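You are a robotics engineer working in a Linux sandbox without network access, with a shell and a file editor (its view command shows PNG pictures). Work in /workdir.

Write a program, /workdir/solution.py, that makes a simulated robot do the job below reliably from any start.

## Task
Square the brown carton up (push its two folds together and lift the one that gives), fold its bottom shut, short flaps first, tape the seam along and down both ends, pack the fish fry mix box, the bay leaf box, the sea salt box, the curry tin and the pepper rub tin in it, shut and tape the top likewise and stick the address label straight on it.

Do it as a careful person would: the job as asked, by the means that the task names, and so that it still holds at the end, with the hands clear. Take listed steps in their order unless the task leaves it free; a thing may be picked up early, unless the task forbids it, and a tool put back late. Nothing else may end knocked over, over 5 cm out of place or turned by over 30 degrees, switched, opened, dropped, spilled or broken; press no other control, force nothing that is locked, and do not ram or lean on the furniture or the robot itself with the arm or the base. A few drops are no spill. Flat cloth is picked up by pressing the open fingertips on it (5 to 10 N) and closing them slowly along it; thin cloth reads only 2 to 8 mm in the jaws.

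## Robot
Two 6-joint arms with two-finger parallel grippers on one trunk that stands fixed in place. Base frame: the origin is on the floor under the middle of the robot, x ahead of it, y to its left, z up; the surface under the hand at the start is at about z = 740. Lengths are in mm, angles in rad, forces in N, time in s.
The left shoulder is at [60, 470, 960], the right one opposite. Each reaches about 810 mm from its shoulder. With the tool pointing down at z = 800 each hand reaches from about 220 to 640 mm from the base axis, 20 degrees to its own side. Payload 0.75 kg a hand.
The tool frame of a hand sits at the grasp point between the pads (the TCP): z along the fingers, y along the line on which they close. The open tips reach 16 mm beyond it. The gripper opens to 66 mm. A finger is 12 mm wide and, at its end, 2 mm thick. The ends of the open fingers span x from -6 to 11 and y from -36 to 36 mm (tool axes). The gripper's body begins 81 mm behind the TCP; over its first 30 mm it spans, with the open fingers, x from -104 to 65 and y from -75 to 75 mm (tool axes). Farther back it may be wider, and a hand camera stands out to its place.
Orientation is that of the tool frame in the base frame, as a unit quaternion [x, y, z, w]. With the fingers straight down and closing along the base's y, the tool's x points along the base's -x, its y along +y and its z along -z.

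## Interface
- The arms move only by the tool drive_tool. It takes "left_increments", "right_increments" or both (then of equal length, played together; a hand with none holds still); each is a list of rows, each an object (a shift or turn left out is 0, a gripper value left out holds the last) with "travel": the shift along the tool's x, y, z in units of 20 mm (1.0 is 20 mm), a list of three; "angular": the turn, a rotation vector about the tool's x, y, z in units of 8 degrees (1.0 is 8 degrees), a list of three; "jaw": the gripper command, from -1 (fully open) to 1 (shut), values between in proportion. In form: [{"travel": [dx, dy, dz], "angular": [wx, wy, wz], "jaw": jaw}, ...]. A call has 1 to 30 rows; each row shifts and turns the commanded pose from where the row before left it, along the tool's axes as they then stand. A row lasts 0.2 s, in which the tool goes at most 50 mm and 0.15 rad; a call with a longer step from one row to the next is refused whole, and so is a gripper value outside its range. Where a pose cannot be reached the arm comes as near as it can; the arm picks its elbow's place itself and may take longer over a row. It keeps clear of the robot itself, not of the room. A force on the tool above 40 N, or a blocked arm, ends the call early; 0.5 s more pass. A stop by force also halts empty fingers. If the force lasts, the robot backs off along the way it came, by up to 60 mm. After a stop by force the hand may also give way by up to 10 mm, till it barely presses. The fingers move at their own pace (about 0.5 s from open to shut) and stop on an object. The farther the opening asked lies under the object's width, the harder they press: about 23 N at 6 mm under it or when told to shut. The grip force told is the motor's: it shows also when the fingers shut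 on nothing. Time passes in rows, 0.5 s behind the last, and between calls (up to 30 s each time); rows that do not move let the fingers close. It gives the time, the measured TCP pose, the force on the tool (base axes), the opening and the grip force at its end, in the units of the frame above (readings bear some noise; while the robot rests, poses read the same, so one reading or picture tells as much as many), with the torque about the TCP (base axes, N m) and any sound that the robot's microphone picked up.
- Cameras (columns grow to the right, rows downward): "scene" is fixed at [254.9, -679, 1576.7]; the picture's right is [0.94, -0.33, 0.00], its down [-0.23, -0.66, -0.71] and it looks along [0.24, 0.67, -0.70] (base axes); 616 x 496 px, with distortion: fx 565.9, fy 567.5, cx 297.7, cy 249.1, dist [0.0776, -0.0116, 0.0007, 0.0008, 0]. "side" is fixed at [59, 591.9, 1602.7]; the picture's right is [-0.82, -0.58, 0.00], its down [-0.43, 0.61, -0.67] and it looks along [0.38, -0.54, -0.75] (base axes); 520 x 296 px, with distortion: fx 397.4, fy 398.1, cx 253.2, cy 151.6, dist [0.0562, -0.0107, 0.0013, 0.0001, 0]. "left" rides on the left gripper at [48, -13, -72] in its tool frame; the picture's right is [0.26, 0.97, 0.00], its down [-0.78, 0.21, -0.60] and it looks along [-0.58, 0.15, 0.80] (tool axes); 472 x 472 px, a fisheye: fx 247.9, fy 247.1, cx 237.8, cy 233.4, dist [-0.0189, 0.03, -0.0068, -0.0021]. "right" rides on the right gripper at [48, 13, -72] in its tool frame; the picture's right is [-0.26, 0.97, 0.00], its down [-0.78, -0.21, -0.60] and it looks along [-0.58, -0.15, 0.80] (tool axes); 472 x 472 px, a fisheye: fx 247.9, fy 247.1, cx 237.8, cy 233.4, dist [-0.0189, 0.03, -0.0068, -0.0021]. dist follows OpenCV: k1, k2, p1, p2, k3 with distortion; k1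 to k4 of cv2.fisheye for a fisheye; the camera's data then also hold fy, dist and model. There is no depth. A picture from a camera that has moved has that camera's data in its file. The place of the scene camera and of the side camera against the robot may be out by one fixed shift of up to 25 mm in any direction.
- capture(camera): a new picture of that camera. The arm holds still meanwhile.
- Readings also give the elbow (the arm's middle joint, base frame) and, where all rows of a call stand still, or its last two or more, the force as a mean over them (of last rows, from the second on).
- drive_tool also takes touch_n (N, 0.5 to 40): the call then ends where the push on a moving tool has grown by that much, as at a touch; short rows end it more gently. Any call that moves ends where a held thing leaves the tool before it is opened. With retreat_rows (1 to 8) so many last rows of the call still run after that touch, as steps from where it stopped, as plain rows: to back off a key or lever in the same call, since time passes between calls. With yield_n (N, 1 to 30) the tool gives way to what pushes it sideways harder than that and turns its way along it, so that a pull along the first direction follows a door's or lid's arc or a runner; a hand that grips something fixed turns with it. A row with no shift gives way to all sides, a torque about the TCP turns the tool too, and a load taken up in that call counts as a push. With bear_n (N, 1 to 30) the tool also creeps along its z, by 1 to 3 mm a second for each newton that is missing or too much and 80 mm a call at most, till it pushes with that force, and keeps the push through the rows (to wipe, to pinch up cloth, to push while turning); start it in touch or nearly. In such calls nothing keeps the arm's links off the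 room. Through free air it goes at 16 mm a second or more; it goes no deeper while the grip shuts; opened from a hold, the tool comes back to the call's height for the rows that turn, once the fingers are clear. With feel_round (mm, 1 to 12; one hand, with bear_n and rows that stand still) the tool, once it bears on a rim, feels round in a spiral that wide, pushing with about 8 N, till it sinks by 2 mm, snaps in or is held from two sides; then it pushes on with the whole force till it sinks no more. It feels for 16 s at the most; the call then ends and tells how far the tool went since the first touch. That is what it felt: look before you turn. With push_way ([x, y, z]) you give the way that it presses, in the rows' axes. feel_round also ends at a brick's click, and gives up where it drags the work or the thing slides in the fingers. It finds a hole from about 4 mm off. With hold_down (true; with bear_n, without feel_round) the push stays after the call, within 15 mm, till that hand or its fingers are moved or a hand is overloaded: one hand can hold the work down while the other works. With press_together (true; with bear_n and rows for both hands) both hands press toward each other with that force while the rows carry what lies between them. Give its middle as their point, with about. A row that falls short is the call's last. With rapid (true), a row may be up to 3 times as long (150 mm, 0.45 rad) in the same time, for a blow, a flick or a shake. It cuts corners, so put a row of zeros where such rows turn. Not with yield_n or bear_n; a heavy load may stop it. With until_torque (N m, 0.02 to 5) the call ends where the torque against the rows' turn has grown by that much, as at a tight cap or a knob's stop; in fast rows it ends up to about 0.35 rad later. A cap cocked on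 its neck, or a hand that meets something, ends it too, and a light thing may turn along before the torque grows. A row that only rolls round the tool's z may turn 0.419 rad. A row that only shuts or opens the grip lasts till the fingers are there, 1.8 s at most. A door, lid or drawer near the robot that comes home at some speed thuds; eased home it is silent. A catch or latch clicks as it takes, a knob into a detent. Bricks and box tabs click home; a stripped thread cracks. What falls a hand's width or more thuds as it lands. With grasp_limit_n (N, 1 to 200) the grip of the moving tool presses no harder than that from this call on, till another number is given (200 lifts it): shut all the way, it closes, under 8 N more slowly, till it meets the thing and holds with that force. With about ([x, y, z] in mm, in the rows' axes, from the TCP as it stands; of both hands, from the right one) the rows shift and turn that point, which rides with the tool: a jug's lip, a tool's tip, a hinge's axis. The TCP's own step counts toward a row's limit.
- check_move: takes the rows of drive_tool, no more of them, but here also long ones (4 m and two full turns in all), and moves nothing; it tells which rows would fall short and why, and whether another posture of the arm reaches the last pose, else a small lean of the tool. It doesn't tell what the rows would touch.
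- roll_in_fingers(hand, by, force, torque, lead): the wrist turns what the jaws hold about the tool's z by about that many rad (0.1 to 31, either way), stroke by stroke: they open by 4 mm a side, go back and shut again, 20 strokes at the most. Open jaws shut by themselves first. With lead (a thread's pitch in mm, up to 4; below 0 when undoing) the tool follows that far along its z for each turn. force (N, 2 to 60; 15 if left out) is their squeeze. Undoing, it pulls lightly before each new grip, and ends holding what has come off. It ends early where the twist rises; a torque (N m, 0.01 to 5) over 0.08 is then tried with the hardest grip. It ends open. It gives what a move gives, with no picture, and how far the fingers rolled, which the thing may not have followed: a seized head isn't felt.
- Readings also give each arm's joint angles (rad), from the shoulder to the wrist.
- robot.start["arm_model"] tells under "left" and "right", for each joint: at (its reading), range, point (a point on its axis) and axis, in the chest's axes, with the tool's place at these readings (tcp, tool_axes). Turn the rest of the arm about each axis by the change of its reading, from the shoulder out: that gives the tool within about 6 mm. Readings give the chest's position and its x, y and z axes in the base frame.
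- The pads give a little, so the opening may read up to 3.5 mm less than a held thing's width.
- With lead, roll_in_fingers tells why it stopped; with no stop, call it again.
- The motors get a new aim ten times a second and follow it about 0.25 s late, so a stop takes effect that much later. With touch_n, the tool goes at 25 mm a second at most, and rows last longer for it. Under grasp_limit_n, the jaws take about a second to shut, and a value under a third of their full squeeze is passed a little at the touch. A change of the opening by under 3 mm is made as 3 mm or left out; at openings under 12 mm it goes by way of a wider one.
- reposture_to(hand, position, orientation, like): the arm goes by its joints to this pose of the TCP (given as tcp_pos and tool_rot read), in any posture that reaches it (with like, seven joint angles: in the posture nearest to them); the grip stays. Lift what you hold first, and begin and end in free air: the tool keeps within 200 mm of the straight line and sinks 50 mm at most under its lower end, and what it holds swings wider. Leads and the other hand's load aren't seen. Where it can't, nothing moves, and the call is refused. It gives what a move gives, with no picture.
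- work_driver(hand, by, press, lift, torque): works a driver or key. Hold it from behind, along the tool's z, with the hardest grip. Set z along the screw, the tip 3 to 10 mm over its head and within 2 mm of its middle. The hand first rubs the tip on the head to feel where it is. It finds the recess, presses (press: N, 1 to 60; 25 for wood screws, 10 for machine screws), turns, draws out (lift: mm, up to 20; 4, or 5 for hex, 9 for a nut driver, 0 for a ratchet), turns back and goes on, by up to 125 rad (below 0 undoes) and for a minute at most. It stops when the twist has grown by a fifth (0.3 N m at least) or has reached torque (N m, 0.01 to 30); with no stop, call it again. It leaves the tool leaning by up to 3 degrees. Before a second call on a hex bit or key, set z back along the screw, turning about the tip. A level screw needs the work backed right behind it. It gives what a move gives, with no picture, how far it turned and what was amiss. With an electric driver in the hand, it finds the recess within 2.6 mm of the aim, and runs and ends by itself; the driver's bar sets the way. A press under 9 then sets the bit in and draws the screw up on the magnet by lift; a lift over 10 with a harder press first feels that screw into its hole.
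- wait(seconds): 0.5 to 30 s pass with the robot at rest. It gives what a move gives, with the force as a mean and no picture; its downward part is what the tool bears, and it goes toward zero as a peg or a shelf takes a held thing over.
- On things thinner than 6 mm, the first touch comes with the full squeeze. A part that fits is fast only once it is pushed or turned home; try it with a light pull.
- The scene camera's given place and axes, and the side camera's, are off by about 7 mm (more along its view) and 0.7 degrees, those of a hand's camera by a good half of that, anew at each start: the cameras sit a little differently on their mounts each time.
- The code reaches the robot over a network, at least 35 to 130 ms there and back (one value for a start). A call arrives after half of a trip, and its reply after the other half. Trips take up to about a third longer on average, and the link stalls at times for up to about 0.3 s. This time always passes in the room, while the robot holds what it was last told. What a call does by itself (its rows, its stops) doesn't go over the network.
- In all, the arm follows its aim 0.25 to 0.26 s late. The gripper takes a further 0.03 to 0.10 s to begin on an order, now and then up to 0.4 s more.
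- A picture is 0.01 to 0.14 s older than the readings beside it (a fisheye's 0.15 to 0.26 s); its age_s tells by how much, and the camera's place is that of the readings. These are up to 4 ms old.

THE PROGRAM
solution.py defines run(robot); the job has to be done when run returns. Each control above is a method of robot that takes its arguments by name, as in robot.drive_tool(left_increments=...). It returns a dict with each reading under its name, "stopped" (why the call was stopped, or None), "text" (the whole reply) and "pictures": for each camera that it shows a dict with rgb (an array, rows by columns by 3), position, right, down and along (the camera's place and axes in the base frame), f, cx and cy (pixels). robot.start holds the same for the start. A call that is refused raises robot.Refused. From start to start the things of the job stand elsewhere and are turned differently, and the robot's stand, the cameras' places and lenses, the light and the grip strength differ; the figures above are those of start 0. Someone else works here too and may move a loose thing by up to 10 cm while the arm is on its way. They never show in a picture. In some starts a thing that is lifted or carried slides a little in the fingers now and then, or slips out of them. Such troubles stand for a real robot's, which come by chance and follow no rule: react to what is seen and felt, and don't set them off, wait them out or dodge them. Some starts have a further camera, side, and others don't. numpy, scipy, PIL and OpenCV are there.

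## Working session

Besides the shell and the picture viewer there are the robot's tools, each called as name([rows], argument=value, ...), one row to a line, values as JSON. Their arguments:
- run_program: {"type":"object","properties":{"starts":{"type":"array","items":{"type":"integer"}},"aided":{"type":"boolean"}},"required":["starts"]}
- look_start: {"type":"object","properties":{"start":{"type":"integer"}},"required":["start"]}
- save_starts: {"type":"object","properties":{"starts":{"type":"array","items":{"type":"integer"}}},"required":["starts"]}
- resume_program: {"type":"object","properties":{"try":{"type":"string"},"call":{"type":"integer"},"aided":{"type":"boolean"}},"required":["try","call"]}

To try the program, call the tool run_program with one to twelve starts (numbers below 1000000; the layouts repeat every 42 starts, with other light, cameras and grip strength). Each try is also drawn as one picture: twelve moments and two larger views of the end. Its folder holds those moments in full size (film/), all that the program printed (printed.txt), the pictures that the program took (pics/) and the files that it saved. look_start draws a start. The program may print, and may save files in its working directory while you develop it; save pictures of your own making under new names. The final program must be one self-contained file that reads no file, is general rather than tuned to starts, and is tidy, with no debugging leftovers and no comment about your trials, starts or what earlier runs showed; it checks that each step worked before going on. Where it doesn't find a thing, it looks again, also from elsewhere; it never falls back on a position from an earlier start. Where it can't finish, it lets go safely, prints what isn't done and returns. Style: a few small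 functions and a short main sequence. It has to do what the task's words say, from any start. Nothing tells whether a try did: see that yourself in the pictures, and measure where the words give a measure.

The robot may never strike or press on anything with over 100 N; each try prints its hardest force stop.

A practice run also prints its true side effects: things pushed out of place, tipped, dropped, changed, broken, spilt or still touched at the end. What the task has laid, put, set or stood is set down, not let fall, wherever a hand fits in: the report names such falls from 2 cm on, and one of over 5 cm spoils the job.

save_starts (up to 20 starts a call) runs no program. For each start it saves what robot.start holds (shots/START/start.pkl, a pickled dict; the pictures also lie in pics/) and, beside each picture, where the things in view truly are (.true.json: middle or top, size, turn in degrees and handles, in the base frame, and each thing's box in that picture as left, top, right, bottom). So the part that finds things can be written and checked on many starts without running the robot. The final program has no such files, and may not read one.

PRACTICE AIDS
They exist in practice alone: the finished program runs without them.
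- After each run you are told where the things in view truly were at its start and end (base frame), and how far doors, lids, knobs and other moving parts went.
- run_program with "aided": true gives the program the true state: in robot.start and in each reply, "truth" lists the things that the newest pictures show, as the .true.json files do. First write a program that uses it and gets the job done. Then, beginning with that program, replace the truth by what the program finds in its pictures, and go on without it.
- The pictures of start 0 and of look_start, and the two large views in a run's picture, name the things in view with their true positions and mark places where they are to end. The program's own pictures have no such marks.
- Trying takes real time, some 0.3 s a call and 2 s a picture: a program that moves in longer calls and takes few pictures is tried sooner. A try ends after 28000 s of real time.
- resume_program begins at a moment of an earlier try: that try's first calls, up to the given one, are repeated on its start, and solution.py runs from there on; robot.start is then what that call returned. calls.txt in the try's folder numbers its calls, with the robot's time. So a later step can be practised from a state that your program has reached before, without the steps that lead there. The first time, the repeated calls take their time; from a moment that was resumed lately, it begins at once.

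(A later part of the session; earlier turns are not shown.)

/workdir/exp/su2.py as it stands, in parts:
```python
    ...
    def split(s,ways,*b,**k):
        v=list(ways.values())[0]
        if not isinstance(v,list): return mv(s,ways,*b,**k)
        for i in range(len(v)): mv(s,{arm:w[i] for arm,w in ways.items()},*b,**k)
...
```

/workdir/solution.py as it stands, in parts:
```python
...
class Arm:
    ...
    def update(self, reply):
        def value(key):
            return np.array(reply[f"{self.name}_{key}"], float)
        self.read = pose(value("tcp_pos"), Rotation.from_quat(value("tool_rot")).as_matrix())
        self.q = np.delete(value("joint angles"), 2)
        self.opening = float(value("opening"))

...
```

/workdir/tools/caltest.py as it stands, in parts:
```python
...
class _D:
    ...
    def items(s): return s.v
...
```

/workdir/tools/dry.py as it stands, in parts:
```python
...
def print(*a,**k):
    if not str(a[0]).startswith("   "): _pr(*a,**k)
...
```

```bash
cd /workdir && cat tools/build.py; cat src/dev.py; cat exp/fold2.py
```

```text
#!/usr/bin/env python3
# build.py [exp/file.py [run_dir call]]  -> solution.py  (no args: final program)
import sys,glob,base64
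src=''.join(open(f).read() for f in sorted(glob.glob('/workdir/src/[0-9]*.py')))
if len(sys.argv)>1:
    st='None';c=0
    if len(sys.argv)>2:
        c=int(sys.argv[3]); st=repr(base64.b64encode(open(f'/workdir/runs/{sys.argv[2]}/state_{c}.pkl','rb').read()).decode())
    src+=open('/workdir/src/dev.py').read()+f'\nSTATE={st}\nCALL0={c}\n'+open(sys.argv[1]).read()
else:
    src=''.join(l for l in src.splitlines(True) if not l.lstrip().startswith('print("   '))
compile(src,'s','exec'); open('/workdir/solution.py','w').write(src)

def wrap(angle, period=2 * np.pi):
    return (angle + period / 2) % period - period / 2


# ---- DEV HARNESS
import pickle, base64, time, traceback
np.set_printoptions(precision=1, suppress=True, linewidth=200)
class Tap:
    def __init__(s, robot, n0=0, offset=np.zeros(3)):
        s.offset=offset; s.r=robot; s.n=n0; s.start=robot.start; s.Refused=robot.Refused; s.truth={}; s.t=robot.start.get('time_s'); s.keep(robot.start); s.log=[]
    def keep(s, rep):
        s.now={t['name']:{k:(np.round(np.add(v,s.offset),1).tolist() if k in('centre','pivot','handles','top') and len(v) else v) for k,v in t.items()} for t in rep.get('truth',[])}
        s.truth.update(s.now); s.t=rep.get('time_s',s.t)
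    def __getattr__(s, name):
        def f(**kw):
            rep=getattr(s.r,name)(**kw); s.n+=1; s.keep(rep)
            s.log.append((s.n,name,{k:v for k,v in rep.items() if k not in('pictures','text')}))
            if rep.get('stopped') and 'as was asked' not in rep['stopped']: print('  [%d] STOPPED'%s.n, rep['stopped'][:75])
            extra=[l for l in rep.get('text','').split('\n') if l and not l.startswith(('time_s','left_','right_','chest','taken','left joints','right joints','stopped','stops so far')+(() if globals().get('HEAR') else ('heard: rip',)))]
            if extra: print('  [%d]'%s.n, ' | '.join(extra)[:260])
            return rep
        return f
def save(rig, job, tag=''):
    st=dict(arms={a.name:{k:v for k,v in a.__dict__.items()} for a in rig.arms}, rig={k:v for k,v in rig.__dict__.items() if k not in('robot','reply','left','right','arms')}, job={k:([tuple(i) for i in v] if k=='unpacked' else {tuple(i):T for i,T in v.items()} if k=='places' else v) for k,v in job.__dict__.items()}, truth=rig.robot.truth, offset=rig.robot.offset)
    pickle.dump(st,open('state_%d.pkl'%rig.robot.n,'wb')); print('== CHECKPOINT',tag,'call',rig.robot.n,'t',rig.robot.t)
def Bag(): return SimpleNamespace(gun_places=[], unpacked=list(ITEMS), places={}, peeled=False)
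_play=Rig.play; SLACK={}
def _p(s,aims,*a,**k):
    import sys
    f=sys._getframe(1)
    while f.f_code.co_name in('move','swing','settle','grip','lift','go'): f=f.f_back
    for arm,way in aims.items():
        if not way: continue
        key=f.f_code.co_name+arm.name[0].upper(); v=(round(float(min(arm.slack(T) for T in way)),2),s.robot.n); SLACK[key]=min(v,SLACK.get(key,v))
    return _play(s,aims,*a,**k)
Rig.play=_p
def boot(robot):
    if STATE is None: return Rig(Tap(robot)), (Job() if 'Job' in globals() else Bag())
    st=pickle.loads(base64.b64decode(STATE)); tap=Tap(robot,CALL0,st['offset']); tap.truth={**st['truth'],**tap.truth}
    rig=object.__new__(Rig); rig.robot=tap; rig.reply=robot.start; rig.sounds=[]
    for n in('left','right'):
        a=object.__new__(Arm); a.shut=False; a.__dict__.update(st['arms'][n]); setattr(rig,n,a)
    rig.arms=(rig.left,rig.right); rig.__dict__.update(st['rig']); job=Job() if 'Job' in globals() else Bag(); job.__dict__.update(st['job'])
    N={i.name:i for i in ITEMS}; job.unpacked=[N[i[0]] for i in job.unpacked]; job.places={N[i[0]]:T for i,T in job.places.items()}
    return rig, job
def true_place(rig,name):
    t=rig.robot.truth[name]; return placed(*t['centre'][:2],t['yaw']*DEG)
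def tell(rig,tag=''):
    T=rig.robot.now; c=T.get('brown carton',{})
    ab=lambda n:''.join(w[0] for w in n.split()[2:]).upper()
    print('[%d] %s'%(rig.robot.n,tag),'C',c.get('centre'),c.get('yaw'),c.get('tilt'),' '.join('%s=%d'%(ab(n),t['now']) for n,t in sorted(T.items()) if 'now' in t and n.startswith('brown') and abs(t['now'])>=1),
          '| L',rig.left.pose[:3,3].round().astype(int),round(rig.left.opening),'R',rig.right.pose[:3,3].round().astype(int),round(rig.right.opening))
def snap(rig,*cams):
    return [rig.robot.capture(camera=c) for c in (cams or ('scene',))]
def run(robot):
    import contextlib
    with open('out.txt','w',1) as f, contextlib.redirect_stdout(f):
        rig,job=boot(robot); RIG.append(rig)
        try: experiment(rig,job)
        except Exception: flaps(rig,'FAILED'); print('\n'.join(l for l in traceback.format_exc().split('\n')[3:] if not l.startswith('    ')).replace('File "','').replace('solution.py",','')[-600:])
        save(rig,job,'end'); import resource; print('   rss',resource.getrusage(0).ru_maxrss//1000,'cpu',round(time.process_time())); print('min slack',{k:v for k,v in SLACK.items() if v[0]<0.15})
    pickle.dump(rig.robot.log,open('log.pkl','wb'))
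def flaps(rig,t=''):
    T=rig.robot.now; c=T.get('brown carton',{})
    ab=lambda n:''.join(w[0] for w in n.split()[2:]).upper()
    print(rig.robot.n,t,'C',c.get('centre'),c.get('yaw'),c.get('tilt'),' '.join('%s=%.0f'%(ab(n),v['now']) for n,v in sorted(T.items()) if 'now' in v and n.startswith('brown') and abs(v['now'])>=1 and ab(n) not in('BW','RW')))
def track(rig,box,fn,goals,t='',**kw):
    w=path(goals); print('    slack',[round(float(min(a.slack(T) for T in w[a])),2) for a in w],end=' ')
    rig.move(w,**kw); flaps(rig,t)
def true_box(rig,guess):
    T=rig.robot.now; up='bottom' if guess[2,3]>830 else 'top'; P={}; A=[]; c=[]
    for w in('front','back','left','right'):
        t=T.get('brown carton %s %s flap'%(w,up))
        if t:
            p=np.array(t['pivot'],float); P[w]=p; long=w in('front','back'); a=unit(np.array(t['axis'])*(1,1,0)); n=np.cross(Z,a); n*=np.sign(n@(p-guess[:3,3]))
            c.append(p-n*(87 if long else 122))
            a=a if long else n
            A+=[a*np.sign(a@guess[:3,0])]*(100 if long else 1)
    if not A: return guess
    m=np.mean(c,0)
    for u,v in(('left','right'),('front','back')):
        if u in P and v in P: m=(P[u]+P[v])/2
    a=np.mean(A,0); return placed(m[0],m[1],np.arctan2(a[1],a[0]),guess[2,3])
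def true_hold(rig,H):
    """tool pose in the gun frame, from truth"""
    g=rig.robot.now.get('red tape gun'); R=rig.right
    if not g: return H
    Ge=R.pose@inv(H); c=apply(inv(Ge),g['centre']); h=apply(inv(Ge),g['handles'][0])
    a,b=unit([94.2,16.6,0]),unit(c-h); Q=rot(unit(np.cross(a,b)+1e-9)*np.arccos(np.clip(a@b,-1,1)))
    return inv(pose(c-Q@(29*Z),Q))@H
def keep(rig,tag,views,**more):
    with open('shots.pkls','ab') as f: pickle.dump(dict(tag=tag,n=rig.robot.n,views=[{k:x for k,x in v.__dict__.items() if k not in('tones','colours')} for v in views],truth=dict(rig.robot.now),**more),f)
_look0=Rig.look
def _l(s,arm):
    v=_look0(s,arm); v.opening=arm.opening; return v
Rig.look=_l
_sight=sight_item
def sight_item(views,item,around):
    QUAL.clear(); T=_sight(views,item,around); rig=RIG[0]; t=rig.robot.truth.get(item.name); keep(rig,'sight',views,item=tuple(item),others={tuple(k):v for k,v in around.items()},found=T,true=t)
    if t and (T is None or np.linalg.norm(T[:2,3]-t['centre'][:2])>15): print('! sight',rig.robot.n,item.name,T is not None and fmt(T),t['centre'],QUAL)
    return T
def fmt(T): return '(%.0f %.0f %.0f)'%(T[0,3],T[1,3],yaw_of(T)/DEG)
_cal=calibrate
def calibrate(rig,flat):
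    F=_cal(rig,flat); t=rig.robot.truth.get('brown carton')
    if t: rig.robot.offset=np.r_[apply(F,(-85,0,0))[:2]-t['centre'][:2],0]; print('offset',rig.robot.offset,'yaw',round(yaw_of(F)/DEG-t['yaw'],1),'first guess off',(flat-F)[:2,3])
    return F
def true_item(rig,i):
    t=rig.robot.truth[i.name]; return placed(*t['centre'][:2],t['yaw']*DEG,t['centre'][2]-i.size[2]/2)
def packed(rig,box):
    print('   packed',[(i.name[:4],apply(inv(box),t['centre']).round().astype(int).tolist(),round(wrap(t['yaw']*DEG-yaw_of(box),np.pi)/DEG),t['tilt']) for i in ITEMS for t in[rig.robot.now.get(i.name)] if t and abs(apply(inv(box),t['centre'])[:2]).max()<125])
RIG=[]; QUAL=[]
_match=match
def match(*a,**k):
    r=_match(*a,**k); QUAL.append(round(float(r[1]),2)); return r
_lying=lying
def lying(views,shape,guess,*a):
    rig=RIG[0]; QUAL.clear(); T=_lying(views,shape,guess,*a); name=shape.name[4:]; t=rig.robot.now.get({'tape gun':'red tape gun'}.get(name,name)); B=None
    if name=='box' and rig.robot.now: B=true_box(rig,guess)
    elif t: B=placed(*t['centre'][:2],t['yaw']*DEG)
    keep(rig,name,views,guess=guess,found=T,true=B)
    text='%s %s->%s q%s'%(name,fmt(guess),T is not None and fmt(T),QUAL)+(' err %s'%np.r_[(T-B)[:2,3],wrap(yaw_of(T)-yaw_of(B),np.pi)/DEG*(name[-3:]!='tin')].round().astype(int) if T is not None and B is not None else '')
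    if name=='box':
        flaps(rig,text)
        if T is not None and guess[2,3]<830 and abs(yaw_of(T)/DEG-106)<12: packed(rig,T)
    else: print(rig.robot.n,text)
    return T
_held=held
def held(rig,arm,shape,hold,spread):
    _look=Rig.look; got=[]
    def look(s,c): got.append(_look(s,c)); return got[-1]
    Rig.look=look; QUAL.clear(); H=_held(rig,arm,shape,hold,spread); Rig.look=_look; keep(rig,'held '+shape.name[4:],got,guess=hold,found=H,tool=arm.pose)
    d=hold@inv(H); p=ROLLER if shape is GUN else 20*Z
    if shape is not GUN or np.abs(apply(d,p)-p).max()>6: print(rig.robot.n,'held',shape.name[4:],'moved',(apply(d,p)-p).round().astype(int),(rotvec(d)/DEG).round().astype(int),QUAL)
    return H
def steps(rig,job,first,last):
    for k,(name,step) in list(enumerate(STEPS))[first:last+1]:
        if not attempt(rig,job,name,step): raise Failed(name)
        save(rig,job,'%d %s'%(k,name))
_back=Rig.back_off
def _b(s):
    import sys
    tb=traceback.extract_tb(sys.exc_info()[2]); flaps(s,'! in '+'>'.join(f.name for f in tb[1:] if f.name not in('_p','play','move'))); snap(s); _back(s)
Rig.back_off=_b
_still=check_still
def check_still(rig,shape,place,arms):
    _look=Rig.look; got=[]
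    def look(s,c): got.append(_look(s,c)); return got[-1]
    Rig.look=look
    try: _still(rig,shape,place,arms)
    finally: Rig.look=_look; keep(rig,'still '+shape.name[4:],got,guess=place)
def trace_taping():
    _go=Taping.go
    def go(s,*p,**k):
        n=s.rig.sounds.count('rip'); _go(s,*p,**k); rig=s.rig; Ht=true_hold(rig,s.hold); G=inv(s.lane)@s.arm.pose@inv(Ht); q=p[-1]; c=rig.robot.now.get('brown carton',{})
        print(rig.robot.n,np.round(q[:3]).astype(int),'F%d'%(np.abs(q[3]).max() if len(q)>3 else 0),'true',apply(G,ROLLER).round().astype(int),'rot',(rotvec(s.hold@inv(Ht))/DEG).round().astype(int)[1:],'sl %.1f'%s.arm.slack(s.goal(*q)),'RIP' if s.rig.sounds.count('rip')>n else '')
    Taping.go=go
BOX=[None]
def tips(rig):
    B=true_box(rig,BOX[0]); o=[]
    for a in rig.arms:
        T=inv(B)@a.pose; s=np.array([a.side,-a.side,1]); G=inv(BOX[0])@a.goal
        o.append('%s in%s out%s lag%s o%.0f F%s'%(a.name[0],(apply(T,(4,1+a.opening/2,16))*s).round().astype(int),(apply(T,(4,-1-a.opening/2,16))*s).round().astype(int),(((inv(BOX[0])@a.pose)-G)[:3,3]*s).round().astype(int),a.opening,np.round(rig.reply[a.name+'_contact_force']).astype(int)))
    print('      box',np.r_[(inv(BOX[0])@B)[:2,3],wrap(yaw_of(B)-yaw_of(BOX[0]))/DEG].round().astype(int),' '.join(o))
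_mv=Rig.move
def mv(s,*a,**k):
    try: return _mv(s,*a,**k)
    finally:
        if BOX[0] is not None: flaps(s); tips(s); snap(s,'left','right')
_ff=fold_flaps
def fold_flaps(rig,box):
    BOX[0]=box; Rig.move=mv
    try: _ff(rig,box)
    finally: BOX[0]=None; Rig.move=_mv
def experiment(rig,job):
    steps(rig,job,0,2); fold(rig,job)
```

```bash
cd /workdir && sed -n 66,101p runs/121_start378/calls.txt | tr '\n' ';'; echo; cut -c1-230 runs/122_start378/out.txt | tail -32; grep -n "def reach_box" -A32 src/*.py | cut -d- -f3- | cut -c1-170
```

```text
66 104.5 s drive_tool;67 106.1 s drive_tool;68 109.7 s drive_tool;69 111.1 s drive_tool;70 113.1 s drive_tool;71 117.2 s drive_tool;72 118.3 s wait;73 118.4 s capture;74 120.3 s drive_tool;75 121.5 s wait;76 121.6 s capture;77 125.3 s drive_tool;78 126.4 s wait;79 126.5 s capture;80 126.6 s capture;81 130.6 s drive_tool;82 131.8 s drive_tool;83 132.6 s drive_tool;84 132.7 s capture;85 132.8 s capture;86 135.9 s drive_tool;87 137.2 s drive_tool;88 138.0 s drive_tool;89 138.8 s drive_tool;90 141.0 s drive_tool;91 142.2 s drive_tool;92 143.8 s drive_tool;93 145.2 s drive_tool;94 146.9 s drive_tool;95 152.9 s drive_tool;96 156.0 s drive_tool;97 158.0 s drive_tool;98 160.4 s drive_tool;99 162.0 s drive_tool;100 167.3 s drive_tool;101 168.4 s wait;
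   still the flat carton 0.37 0.36 1
   table [-0.5 -0.9]
103 box (415 -100 95)->(416 -102 93) q[0.58, 0.56, 0.57] err [ 2 -4  0] C [328.1, -105.8, 876.0] -87.0 90 LW=92
== CHECKPOINT 1 squaring the carton up call 103 t 166.4
107 box (416 -102 93)->(416 -102 93) q[0.57, 0.56, 0.62] err [ 1 -4  0] C [328.1, -105.8, 876.0] -87.0 90 LW=92
   still the box 0.27 0.15 12
== CHECKPOINT 2 folding the short bottom flaps call 113 t 183.7
117 box (416 -102 93)->(418 -100 93) q[0.58, 0.56, 0.56] err [ 1  1 -1] C [330.1, -102.8, 876.0] -87.0 90 LBF=39 LW=88 RBF=38
119  C [330.1, -102.8, 876.0] -87.0 90 LBF=39 LW=88 RBF=38
      box [-1  1  1] l in[151  46 115] out[145 113 127] lag[1 1 6] o66 F[1 0 3] r in[151  42 113] out[145 109 123] lag[1 0 3] o66 F[ 2 -1  4]
   still the box 0.49 0.49 4
124  C [337.1, -102.8, 876.0] -87.0 90 LBF=90 LW=88 RBF=89
      box [-1 -5  1] l in[87 42 56] out[ 78 106  75] lag[ 2 11 42] o65 F[-8 11 23] r in[81 39 56] out[ 71 103  74] lag[-2 -9 21] o65 F[-3 -4 18]
127  C [336.1, -102.8, 876.0] -87.0 90 FBF=34 LBF=89 LW=88 RBF=87
      box [-1 -5  0] l in[87 42 56] out[ 79 106  75] lag[ 2 11 42] o65 F[-7 10 22] r in[84 32 53] out[ 58  51 111] lag[-3 -9 25] o64 F[-2 -2 18]
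130  C [338.1, -104.8, 876.0] -87.0 90 FBF=57 LBF=89 LW=89 RBF=87
      box [-2 -6  0] l in[87 43 56] out[ 80 106  75] lag[ 2 13 42] o64 F[-4  7 20] r in[117  42  50] out[83 44 85] lag[-8  7  2] o46 F[-3  0  2]
133  C [342.1, -104.8, 876.0] -85.0 90 FBF=90 LBF=90 LW=88 RBF=90
      box [ -2 -11   2] l in[86 41 56] out[ 76 104  76] lag[ 1 14 42] o65 F[-4  6 19] r in[146  27  16] out[95 39 53] lag[-11  -3  17] o62 F[ 2  3 15]
136  C [346.1, -104.8, 876.0] -86.0 90 BBF=38 FBF=90 LBF=90 LW=88 RBF=90
      box [ -3 -14   1] l in[86 27 53] out[ 60  46 110] lag[-5 10 46] o63 F[ 2  1 22] r in[146  27  16] out[95 39 53] lag[-10  -6  17] o62 F[ 3  3 13]
139  C [342.1, -104.8, 876.0] -86.0 90 BBF=65 FBF=90 LBF=90 LW=89 RBF=90
      box [ -1 -10   2] l in[132  27  49] out[96 28 83] lag[4 6 6] o48 F[-6  8  2] r in[147  27  16] out[96 39 53] lag[-11  -3  18] o62 F[ 0  1 17]
142  C [343.1, -104.8, 876.0] -86.0 90 BBF=90 FBF=90 LBF=90 LW=89 RBF=90
      box [ -1 -11   2] l in[157   8  19] out[106  19  54] lag[-5  9 34] o60 F[ 0  2 21] r in[147  27  16] out[96 39 53] lag[-10  -3  17] o62 F[ 1  2 15]
145  C [340.1, -106.8, 876.0] -83.0 90 BBF=47 FBF=50 LBF=87 LW=90 RBF=87
      box [ 3 -8  4] l in[185  45 144] out[148  50 193] lag[  0  -2 -16] o60 F[ 0 -2 -4] r in[188  67 151] out[153  70 202] lag[ 0  3 -9] o60 F[ 0  1 -5]
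152 box (418 -100 93)->(425 -96 97) q[0.68, 0.64, 0.61] err [-1  1  0] C [340.1, -106.8, 876.0] -83.0 90 BBF=47 FBF=50 LBF=87 LW=90 RBF=87
   flaps (87, 87, 48, 48) 0.51
== CHECKPOINT end call 152 t 233.6
   rss 276 cpu 31
min slack {'stand_upL': (0.14, 98)}
src/35_find.py:113:def reach_box(rig, box, flaps, goals, openings):
    """Take the hands through goals that end close to the box."""
    rig.swing(goals[0], openings)
    rig.move(path(goals))
    check_still(rig, box_shape(box, flaps), box, goals[0])


def close_in(rig, arm, shape, guess, far, close, opening=66, within=25):
    """Look at a thing from `far` and again from `close` (tool poses in its frame), as it may have been moved."""
    def seen_near(guess, distance, degrees):
        place = lying([rig.look(arm)], shape, guess, 0.8)
        if place is None or not near(place, guess, distance, degrees):
            raise Failed(f"{shape.name} is not where it was seen")
        return place

    rig.swing({arm: guess @ far}, {arm: 66})
    rig.rest()
    place = seen_near(guess, within, 25)
    rig.move({arm: place @ close}, openings={arm: opening})
    rig.settle({arm: place @ close}, 2)
    return seen_near(place, 14, 9)


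def held(rig, arm, shape, hold, spread):
    """The tool's pose in the frame of the thing that it holds, which may have slid from `hold`."""
    place, quality = match([rig.look(arm)], shape, arm.pose @ inv(hold), spread, hold[:3, 3])
    return inv(place) @ arm.pose if quality > 0.55 * shape.least else hold
```

```bash
cd /workdir && ls runs/121_start378 runs/121_start378/film; grep -l "blocked" runs/*/printed.txt runs/*/out.txt 2>/dev/null | tr '\n' ' '; echo; grep -h "blocked" runs/1[0-2]*/printed.txt runs/1[0-2]*/out.txt 2>/dev/null | cut -c1-130 | sort | uniq -c | sort -rn | head -20
cat > exp/probe_plain.py <<'EOF'
import numpy as np
def run(robot):
    s=robot.start
    for k in ('time_s','stopped','left_tcp_pos','left_tool_rot','left_contact_force','left_opening','left_grip_force','right_tcp_pos','right_tool_rot','right_contact_force','right_opening','right_grip_force'):
        print(k,s.get(k),end='; ')
    print()
    T={}
    for c in ('scene','left','right'):
        r=robot.capture(camera=c); T.update({t['name']:t for t in r.get('truth',[])})
    ab=lambda n:''.join(w[0] for w in n.split()[2:]).upper()
    c=T.get('brown carton',{})
    print(c.get('centre'),c.get('yaw'),c.get('tilt'),' '.join('%s=%d'%(ab(n),t['now']) for n,t in sorted(T.items()) if 'now' in t and n.startswith('brown') and abs(t['now'])>=1))
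EOF
cp exp/probe_plain.py solution.py
python3 - <<'EOF'
import glob
for d in sorted(glob.glob('/workdir/runs/12[01]_*')):
    L=[l.split() for l in open(d+'/calls.txt')]
    L=[(int(l[0]),float(l[1]),l[3]) for l in L if len(l)>3 and l[0].isdigit()]
    # find runs of >=8 consecutive drive calls following two captures
    out=[]
    for i in range(2,len(L)-9):
        if L[i-1][2]==L[i-2][2]=='capture' and all(x[2]=='drive_tool' for x in L[i:i+8]) and 2.6<L[i][1]-L[i-1][1]<3.7:
            j=i
            while L[j][2]=='drive_tool': j+=1
            if j-i<22: out.append((L[i][0],[round(L[k][1]-L[k-1][1],1) for k in range(i,j)]))
    print(d[-12:],out[:1]); print('            ',out[1:2])
EOF
```

```text
runs/121_start378:
calls.txt
film
film.png
pics
printed.txt
solution.py

runs/121_start378/film:
00_0s.png
01_26s.png
02_51s.png
03_73s.png
04_98s.png
05_117s.png
06_141s.png
07_171s.png
08_204s.png
09_227s.png
10_268s.png
11_299s.png
runs/106_start241/printed.txt runs/120_start355/printed.txt runs/121_start378/printed.txt runs/041_start27/out.txt runs/042_start27/out.txt runs/049_start27/out.txt runs/077_start26/out.txt runs/088_start103/out.txt runs/089_start103/out.txt runs/090_start103/out.txt runs/101_start45/out.txt runs/105_start1/out.txt 
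      2 Trouble in folding the long bottom flaps: stopped in row 5 (left hand): the arm was blocked (hand on something outside); the comma
      1 Trouble in folding the long bottom flaps: stopped in row 8 (right hand): the arm was blocked (hand on something outside); the comm
      1 Trouble in folding the long bottom flaps: stopped in row 8 (left hand): the arm was blocked (hand on something outside); the comma
      1 Trouble in folding the long bottom flaps: stopped in row 7 (left hand): the arm was blocked (hand on something outside); the comma
      1   [147] STOPPED stopped in row 8 (right hand): the arm was blocked (hand on something outsi
      1   [130] STOPPED stopped in row 7 (left hand): the arm was blocked (hand on something outsid
120_start339 [(80, [3.1, 1.1, 0.9, 0.7, 0.8, 0.9, 1.6, 1.2, 2.2, 1.2, 1.0, 6.0, 3.0, 2.1, 2.4, 1.8, 5.3])]
             [(118, [3.2, 2.8, 3.2, 2.2, 2.8, 3.9, 2.2, 3.4, 6.7, 1.0])]
120_start341 [(129, [3.2, 2.8, 3.4, 2.2, 2.8, 3.4, 2.2, 3.5, 6.7, 0.8])]
             [(491, [3.6, 2.7, 4.0, 2.2, 2.9, 3.4, 2.2, 3.4, 6.8])]
120_start343 [(85, [3.0, 1.2, 0.9, 0.7, 0.8, 0.7, 2.2, 1.2, 1.5, 1.2, 1.4, 6.1, 3.0, 2.0, 2.3, 1.6, 5.3])]
             [(135, [3.0, 2.8, 3.3, 1.5, 1.0, 2.1, 2.8, 3.3, 2.2, 3.4, 6.6, 0.8])]
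120_start344 [(86, [3.6, 1.5, 0.8, 0.9, 0.8, 1.0, 2.1, 1.2, 1.7, 1.2, 1.5, 6.0, 3.1, 2.1, 2.5, 1.9, 5.3])]
             [(132, [3.1, 2.8, 4.0, 2.2, 2.9, 3.4, 2.3, 3.4, 6.7, 0.9])]
120_start348 [(84, [3.3, 1.6, 0.8, 1.0, 0.9, 2.1, 1.2, 3.4, 1.2, 1.1, 6.1, 3.0, 2.0, 2.4, 1.9, 5.5])]
             [(121, [3.1, 2.8, 3.4, 1.0, 1.1, 2.2, 3.0, 3.9, 2.2, 3.5, 6.7, 1.0])]
120_start354 [(88, [3.3, 1.4, 0.9, 0.8, 0.8, 0.8, 2.0, 1.2, 1.6, 1.2, 1.2, 6.1, 3.0, 2.1, 2.4, 1.8, 5.3])]
             [(126, [3.3, 2.8, 3.5, 2.2, 2.9, 3.9, 2.2, 3.4, 6.7, 0.8])]
120_start355 [(89, [3.3, 1.4, 0.8, 0.8, 0.8, 0.7, 2.2, 1.2, 2.6, 1.2, 1.9, 6.0, 3.0, 2.0, 2.4, 1.8, 5.2])]
             [(127, [3.4, 3.0, 3.3, 1.5, 1.0, 2.3, 2.8, 1.5, 2.1, 2.1, 1.2, 2.8, 6.6])]
120_start360 [(85, [3.1, 1.6, 0.8, 0.8, 0.8, 0.8, 2.1, 1.2, 1.5, 1.2, 1.8, 6.0, 3.2, 2.0, 2.4, 1.8, 5.2])]
             [(123, [3.4, 3.0, 3.9, 2.2, 2.8, 3.4, 2.2, 3.2, 6.6, 0.9])]
120_start365 [(84, [3.3, 1.1, 0.8, 0.7, 0.9, 0.9, 1.8, 1.3, 1.6, 1.2, 1.0, 6.0, 2.9, 2.3, 2.4, 1.5, 5.5])]
             [(122, [3.2, 2.7, 3.4, 2.1, 2.8, 3.5, 2.3, 3.3, 6.7, 1.1])]
120_start369 [(82, [3.0, 1.2, 1.0, 0.7, 0.8, 0.8, 1.7, 1.2, 1.5, 1.3, 1.6, 6.0, 3.0, 1.9, 2.4, 1.6, 5.2])]
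             [(120, [3.4, 2.8, 3.4, 2.1, 2.9, 3.7, 2.1, 3.4, 6.6, 0.8])]
120_start372 [(86, [3.5, 1.2, 0.8, 0.8, 0.8, 0.8, 2.2, 1.2, 1.7, 1.1, 1.5, 6.0, 3.0, 2.0, 2.4, 1.8, 5.2])]
             [(128, [3.4, 2.8, 3.4, 2.2, 2.8, 3.9, 2.2, 3.5, 6.9, 0.7])]
120_start376 [(126, [3.0, 2.9, 3.4, 2.2, 2.9, 3.4, 2.1, 3.4, 6.6, 0.8])]
             [(470, [3.3, 2.8, 3.9, 2.2, 2.8, 3.3, 2.2, 3.4, 6.6])]
121_start378 [(86, [3.1, 1.3, 0.8, 0.8, 2.2, 1.2, 1.6, 1.4, 1.7, 6.0, 3.1, 2.0, 2.4, 1.6, 5.3])]
             [(126, [3.2, 3.0, 3.4, 2.2, 2.9, 2.2, 1.7, 2.2, 1.2, 3.2, 6.9])]
121_start379 [(84, [3.4, 1.2, 0.9, 0.8, 0.8, 0.8, 2.0, 1.3, 1.6, 1.2, 1.5, 6.0, 3.3, 2.2, 2.5, 1.6, 5.4])]
             [(122, [3.3, 2.9, 3.4, 2.2, 2.8, 3.5, 2.2, 3.5, 6.7, 0.8])]
121_start380 [(85, [3.4, 1.2, 0.8, 0.7, 0.8, 0.8, 1.6, 1.1, 1.6, 1.2, 1.5, 6.4, 3.0, 2.0, 2.4, 1.6, 5.6])]
             [(123, [3.6, 2.8, 3.9, 2.1, 2.8, 3.4, 2.2, 3.4, 6.8, 0.8])]
121_start382 [(83, [3.3, 1.4, 0.8, 0.8, 0.8, 0.8, 1.8, 1.2, 1.6, 1.1, 1.4, 6.1, 3.0, 2.0, 2.5, 1.7, 5.3])]
             [(465, [3.3, 2.7, 3.5, 2.2, 2.8, 3.5, 2.2, 3.6, 6.8])]
121_start384 [(85, [3.5, 1.2, 0.7, 0.8, 0.8, 0.7, 2.2, 1.2, 1.5, 1.4, 1.3, 6.1, 2.9, 2.1, 2.4, 1.7, 5.3])]
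             [(127, [3.5, 2.8, 3.4, 2.2, 2.8, 3.2, 2.1, 3.6, 6.7, 0.7])]
121_start387 [(86, [3.2, 1.2, 0.8, 0.7, 0.8, 0.8, 2.0, 1.1, 1.7, 1.2, 1.0, 6.1, 3.2, 2.0, 2.4, 1.5, 5.3])]
             [(124, [3.4, 2.8, 3.3, 2.2, 2.8, 3.9, 2.2, 3.4, 6.6, 0.8])]
121_start388 [(76, [3.3, 1.4, 0.8, 0.8, 0.8, 0.7, 2.2, 1.2, 1.6, 1.2, 1.7, 6.1, 3.0, 2.0, 2.6, 1.7, 5.3])]
             [(114, [3.4, 2.8, 3.3, 1.0, 0.9, 2.2, 3.0, 3.4, 2.2, 3.3, 6.8, 0.7])]
121_start391 [(85, [3.4, 1.2, 0.7, 0.8, 0.8, 0.7, 2.0, 1.2, 1.5, 1.2, 1.6, 6.0, 3.0, 2.0, 2.4, 1.6, 5.4])]
             [(123, [3.4, 2.8, 3.4, 2.1, 2.8, 3.4, 2.2, 3.3, 6.9, 0.7])]
121_start394 [(83, [3.4, 1.1, 0.8, 0.8, 0.7, 0.9, 1.9, 1.2, 1.6, 1.1, 1.0, 6.0, 3.0, 2.0, 2.4, 1.5, 5.3])]
             [(121, [3.4, 2.8, 3.4, 2.2, 2.8, 3.4, 2.2, 3.4, 6.7, 0.8])]
121_start400 [(86, [3.3, 1.3, 0.8, 0.8, 0.9, 0.8, 1.7, 1.3, 1.7, 1.3, 1.8, 6.1, 3.1, 2.1, 2.4, 1.7, 5.3])]
             [(124, [3.6, 2.9, 3.5, 2.2, 2.8, 3.5, 2.2, 3.5, 6.9, 0.8])]
121_start405 [(82, [3.4, 1.3, 0.9, 0.8, 0.8, 0.8, 1.9, 1.1, 1.6, 1.2, 1.3, 6.0, 3.1, 2.0, 2.4, 1.7, 5.5])]
             [(120, [3.5, 2.7, 3.9, 2.2, 2.8, 3.2, 2.2, 3.4, 6.8, 0.8])]
121_start409 [(84, [3.3, 1.3, 0.9, 0.9, 2.3, 1.3, 1.7, 1.2, 1.5, 6.1, 3.2, 2.1, 2.5, 1.6, 5.4])]
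             [(128, [3.6, 2.9, 4.0, 2.2, 3.0, 4.0, 2.3, 3.5, 6.8, 1.0])]
```

resume_program(try="121_start378", call=128, aided=true)

```text
start 378: the program ran to its end; ended at 215 s after 3 calls; force stops 0; side effects: parcel gun was pushed out of place; parcel left bottom is still touched; parcel right bottom is still touched; parcel front bottom is still touched; picture: runs/123_start378/film.png
truly, at the start (base frame, mm): brown carton middle [369.0, -12.0, 742.0], turned -65.0 degrees; fish fry mix box middle [595.0, 417.0, 772.0], turned -20.0 degrees; brown carton inside top [329.0, -30.0, 828.0], turned -65.0 degrees; bay leaf box middle [510.0, 344.0, 767.0], turned -20.0 degrees; sea salt box middle [568.0, 217.0, 769.0], turned -20.0 degrees; curry tin middle [607.0, 304.0, 772.0], turned -23.0 degrees; pepper rub tin middle [471.0, 257.0, 772.0], turned -23.0 degrees; address label middle [654.0, -402.0, 815.0], turned -87.0 degrees; seasoning board middle [558.0, 330.0, 746.0], turned -23.0 degrees; brown carton left bottom flap middle [273.0, -17.0, 749.0], turned to 0.0 degrees (shut 90.0, open 0.0); brown carton left top flap middle [437.0, 57.0, 749.0], turned to 0.0 degrees (shut 90.0, open 0.0); brown carton front bottom flap middle [284.0, -51.0, 742.0], turned to 0.0 degrees (shut 90.0, open 0.0); brown carton left wall middle [355.0, 20.0, 749.0], turned to 2.0 degrees (shut 90.0, open 0.0); brown carton front top flap middle [455.0, 27.0, 742.0], turned to 0.0 degrees (shut 90.0, open 0.0); brown carton back bottom flap middle [354.0, -205.0, 752.0], turned to 0.0 degrees (shut 90.0, open 0.0); brown carton back wall middle [440.0, -167.0, 752.0], turned to 178.0 degrees (shut 90.0, open 0.0)
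truly, at the end (base frame, mm): brown carton middle [337.0, -111.0, 876.0], turned -86.0 degrees; fish fry mix box middle [595.0, 417.0, 772.0], turned -20.0 degrees; brown carton inside top [424.0, -105.0, 921.0], turned -86.0 degrees; bay leaf box middle [510.0, 344.0, 767.0], turned -20.0 degrees; sea salt box middle [568.0, 217.0, 769.0], turned -20.0 degrees; curry tin middle [607.0, 304.0, 772.0], turned -23.0 degrees; pepper rub tin middle [471.0, 257.0, 772.0], turned -23.0 degrees; address label middle [654.0, -402.0, 815.0], turned -87.0 degrees; brown carton right bottom flap middle [427.0, -182.0, 924.0], turned to 88.8 degrees (shut 90.0, open 0.0); brown carton left bottom flap middle [419.0, -25.0, 924.0], turned to 89.1 degrees (shut 90.0, open 0.0); brown carton right wall middle [432.0, -225.0, 876.0], turned to 91.5 degrees (shut 90.0, open 0.0); brown carton back bottom flap middle [510.0, -95.0, 970.0], turned to 0.0 degrees (shut 90.0, open 0.0); brown carton left wall middle [415.0, 18.0, 876.0], turned to 91.5 degrees (shut 90.0, open 0.0); brown carton front bottom flap middle [373.0, -109.0, 950.0], turned to 57.8 degrees (shut 90.0, open 0.0); brown carton back wall middle [510.0, -95.0, 876.0], turned to 88.5 degrees (shut 90.0, open 0.0); brown carton right top flap middle [431.0, -225.0, 786.0], turned to 0.0 degrees (shut 90.0, open 0.0)
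truly, parts that move: brown carton left bottom flap turns from 90 (shut) to 0 (open) degrees: 0 at the start, 0 to 89.3 on the way, 89.1 at the end; brown carton left top flap turns from 90 (shut) to 0 (open) degrees: 0 at the start, -1 to 0 on the way, -0.9 at the end; brown carton front bottom flap turns from 90 (shut) to 0 (open) degrees: 0 at the start, 0 to 57.8 on the way, 57.8 at the end; brown carton left wall turns from 90 (shut) to 0 (open) degrees: 2 at the start, 2 to 135 on the way, 91.5 at the end; brown carton front top flap turns from 90 (shut) to 0 (open) degrees: 0 at the start, 0 to 0 on the way, 0 at the end; brown carton back bottom flap turns from 90 (shut) to 0 (open) degrees: 0 at the start, 0 to 0 on the way, 0 at the end; brown carton back wall turns from 90 (shut) to 0 (open) degrees: 178 at the start, 45 to 178 on the way, 88.5 at the end; brown carton right bottom flap turns from 90 (shut) to 0 (open) degrees: -0 at the start, -0 to 89.1 on the way, 88.8 at the end
time_s 214.6; stopped None; left_tcp_pos [494.9, 1.1, 944.1]; left_tool_rot [-0.506, 0.666, -0.459, -0.298]; left_contact_force [-5.4, 5.8, 19.8]; left_opening 64.8; left_grip_force 0.0; right_tcp_pos [380.9, -211.6, 948.7]; right_tool_rot [0.924, 0.108, 0.002, -0.367]; right_contact_force [-3.9, 1.1, 3.0]; right_opening 46.6; right_grip_force 1.8; 
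[337.0, -111.0, 876.0] -86.0 90 BW=88 FBF=57 LBF=89 LW=91 RBF=88 RW=91
```

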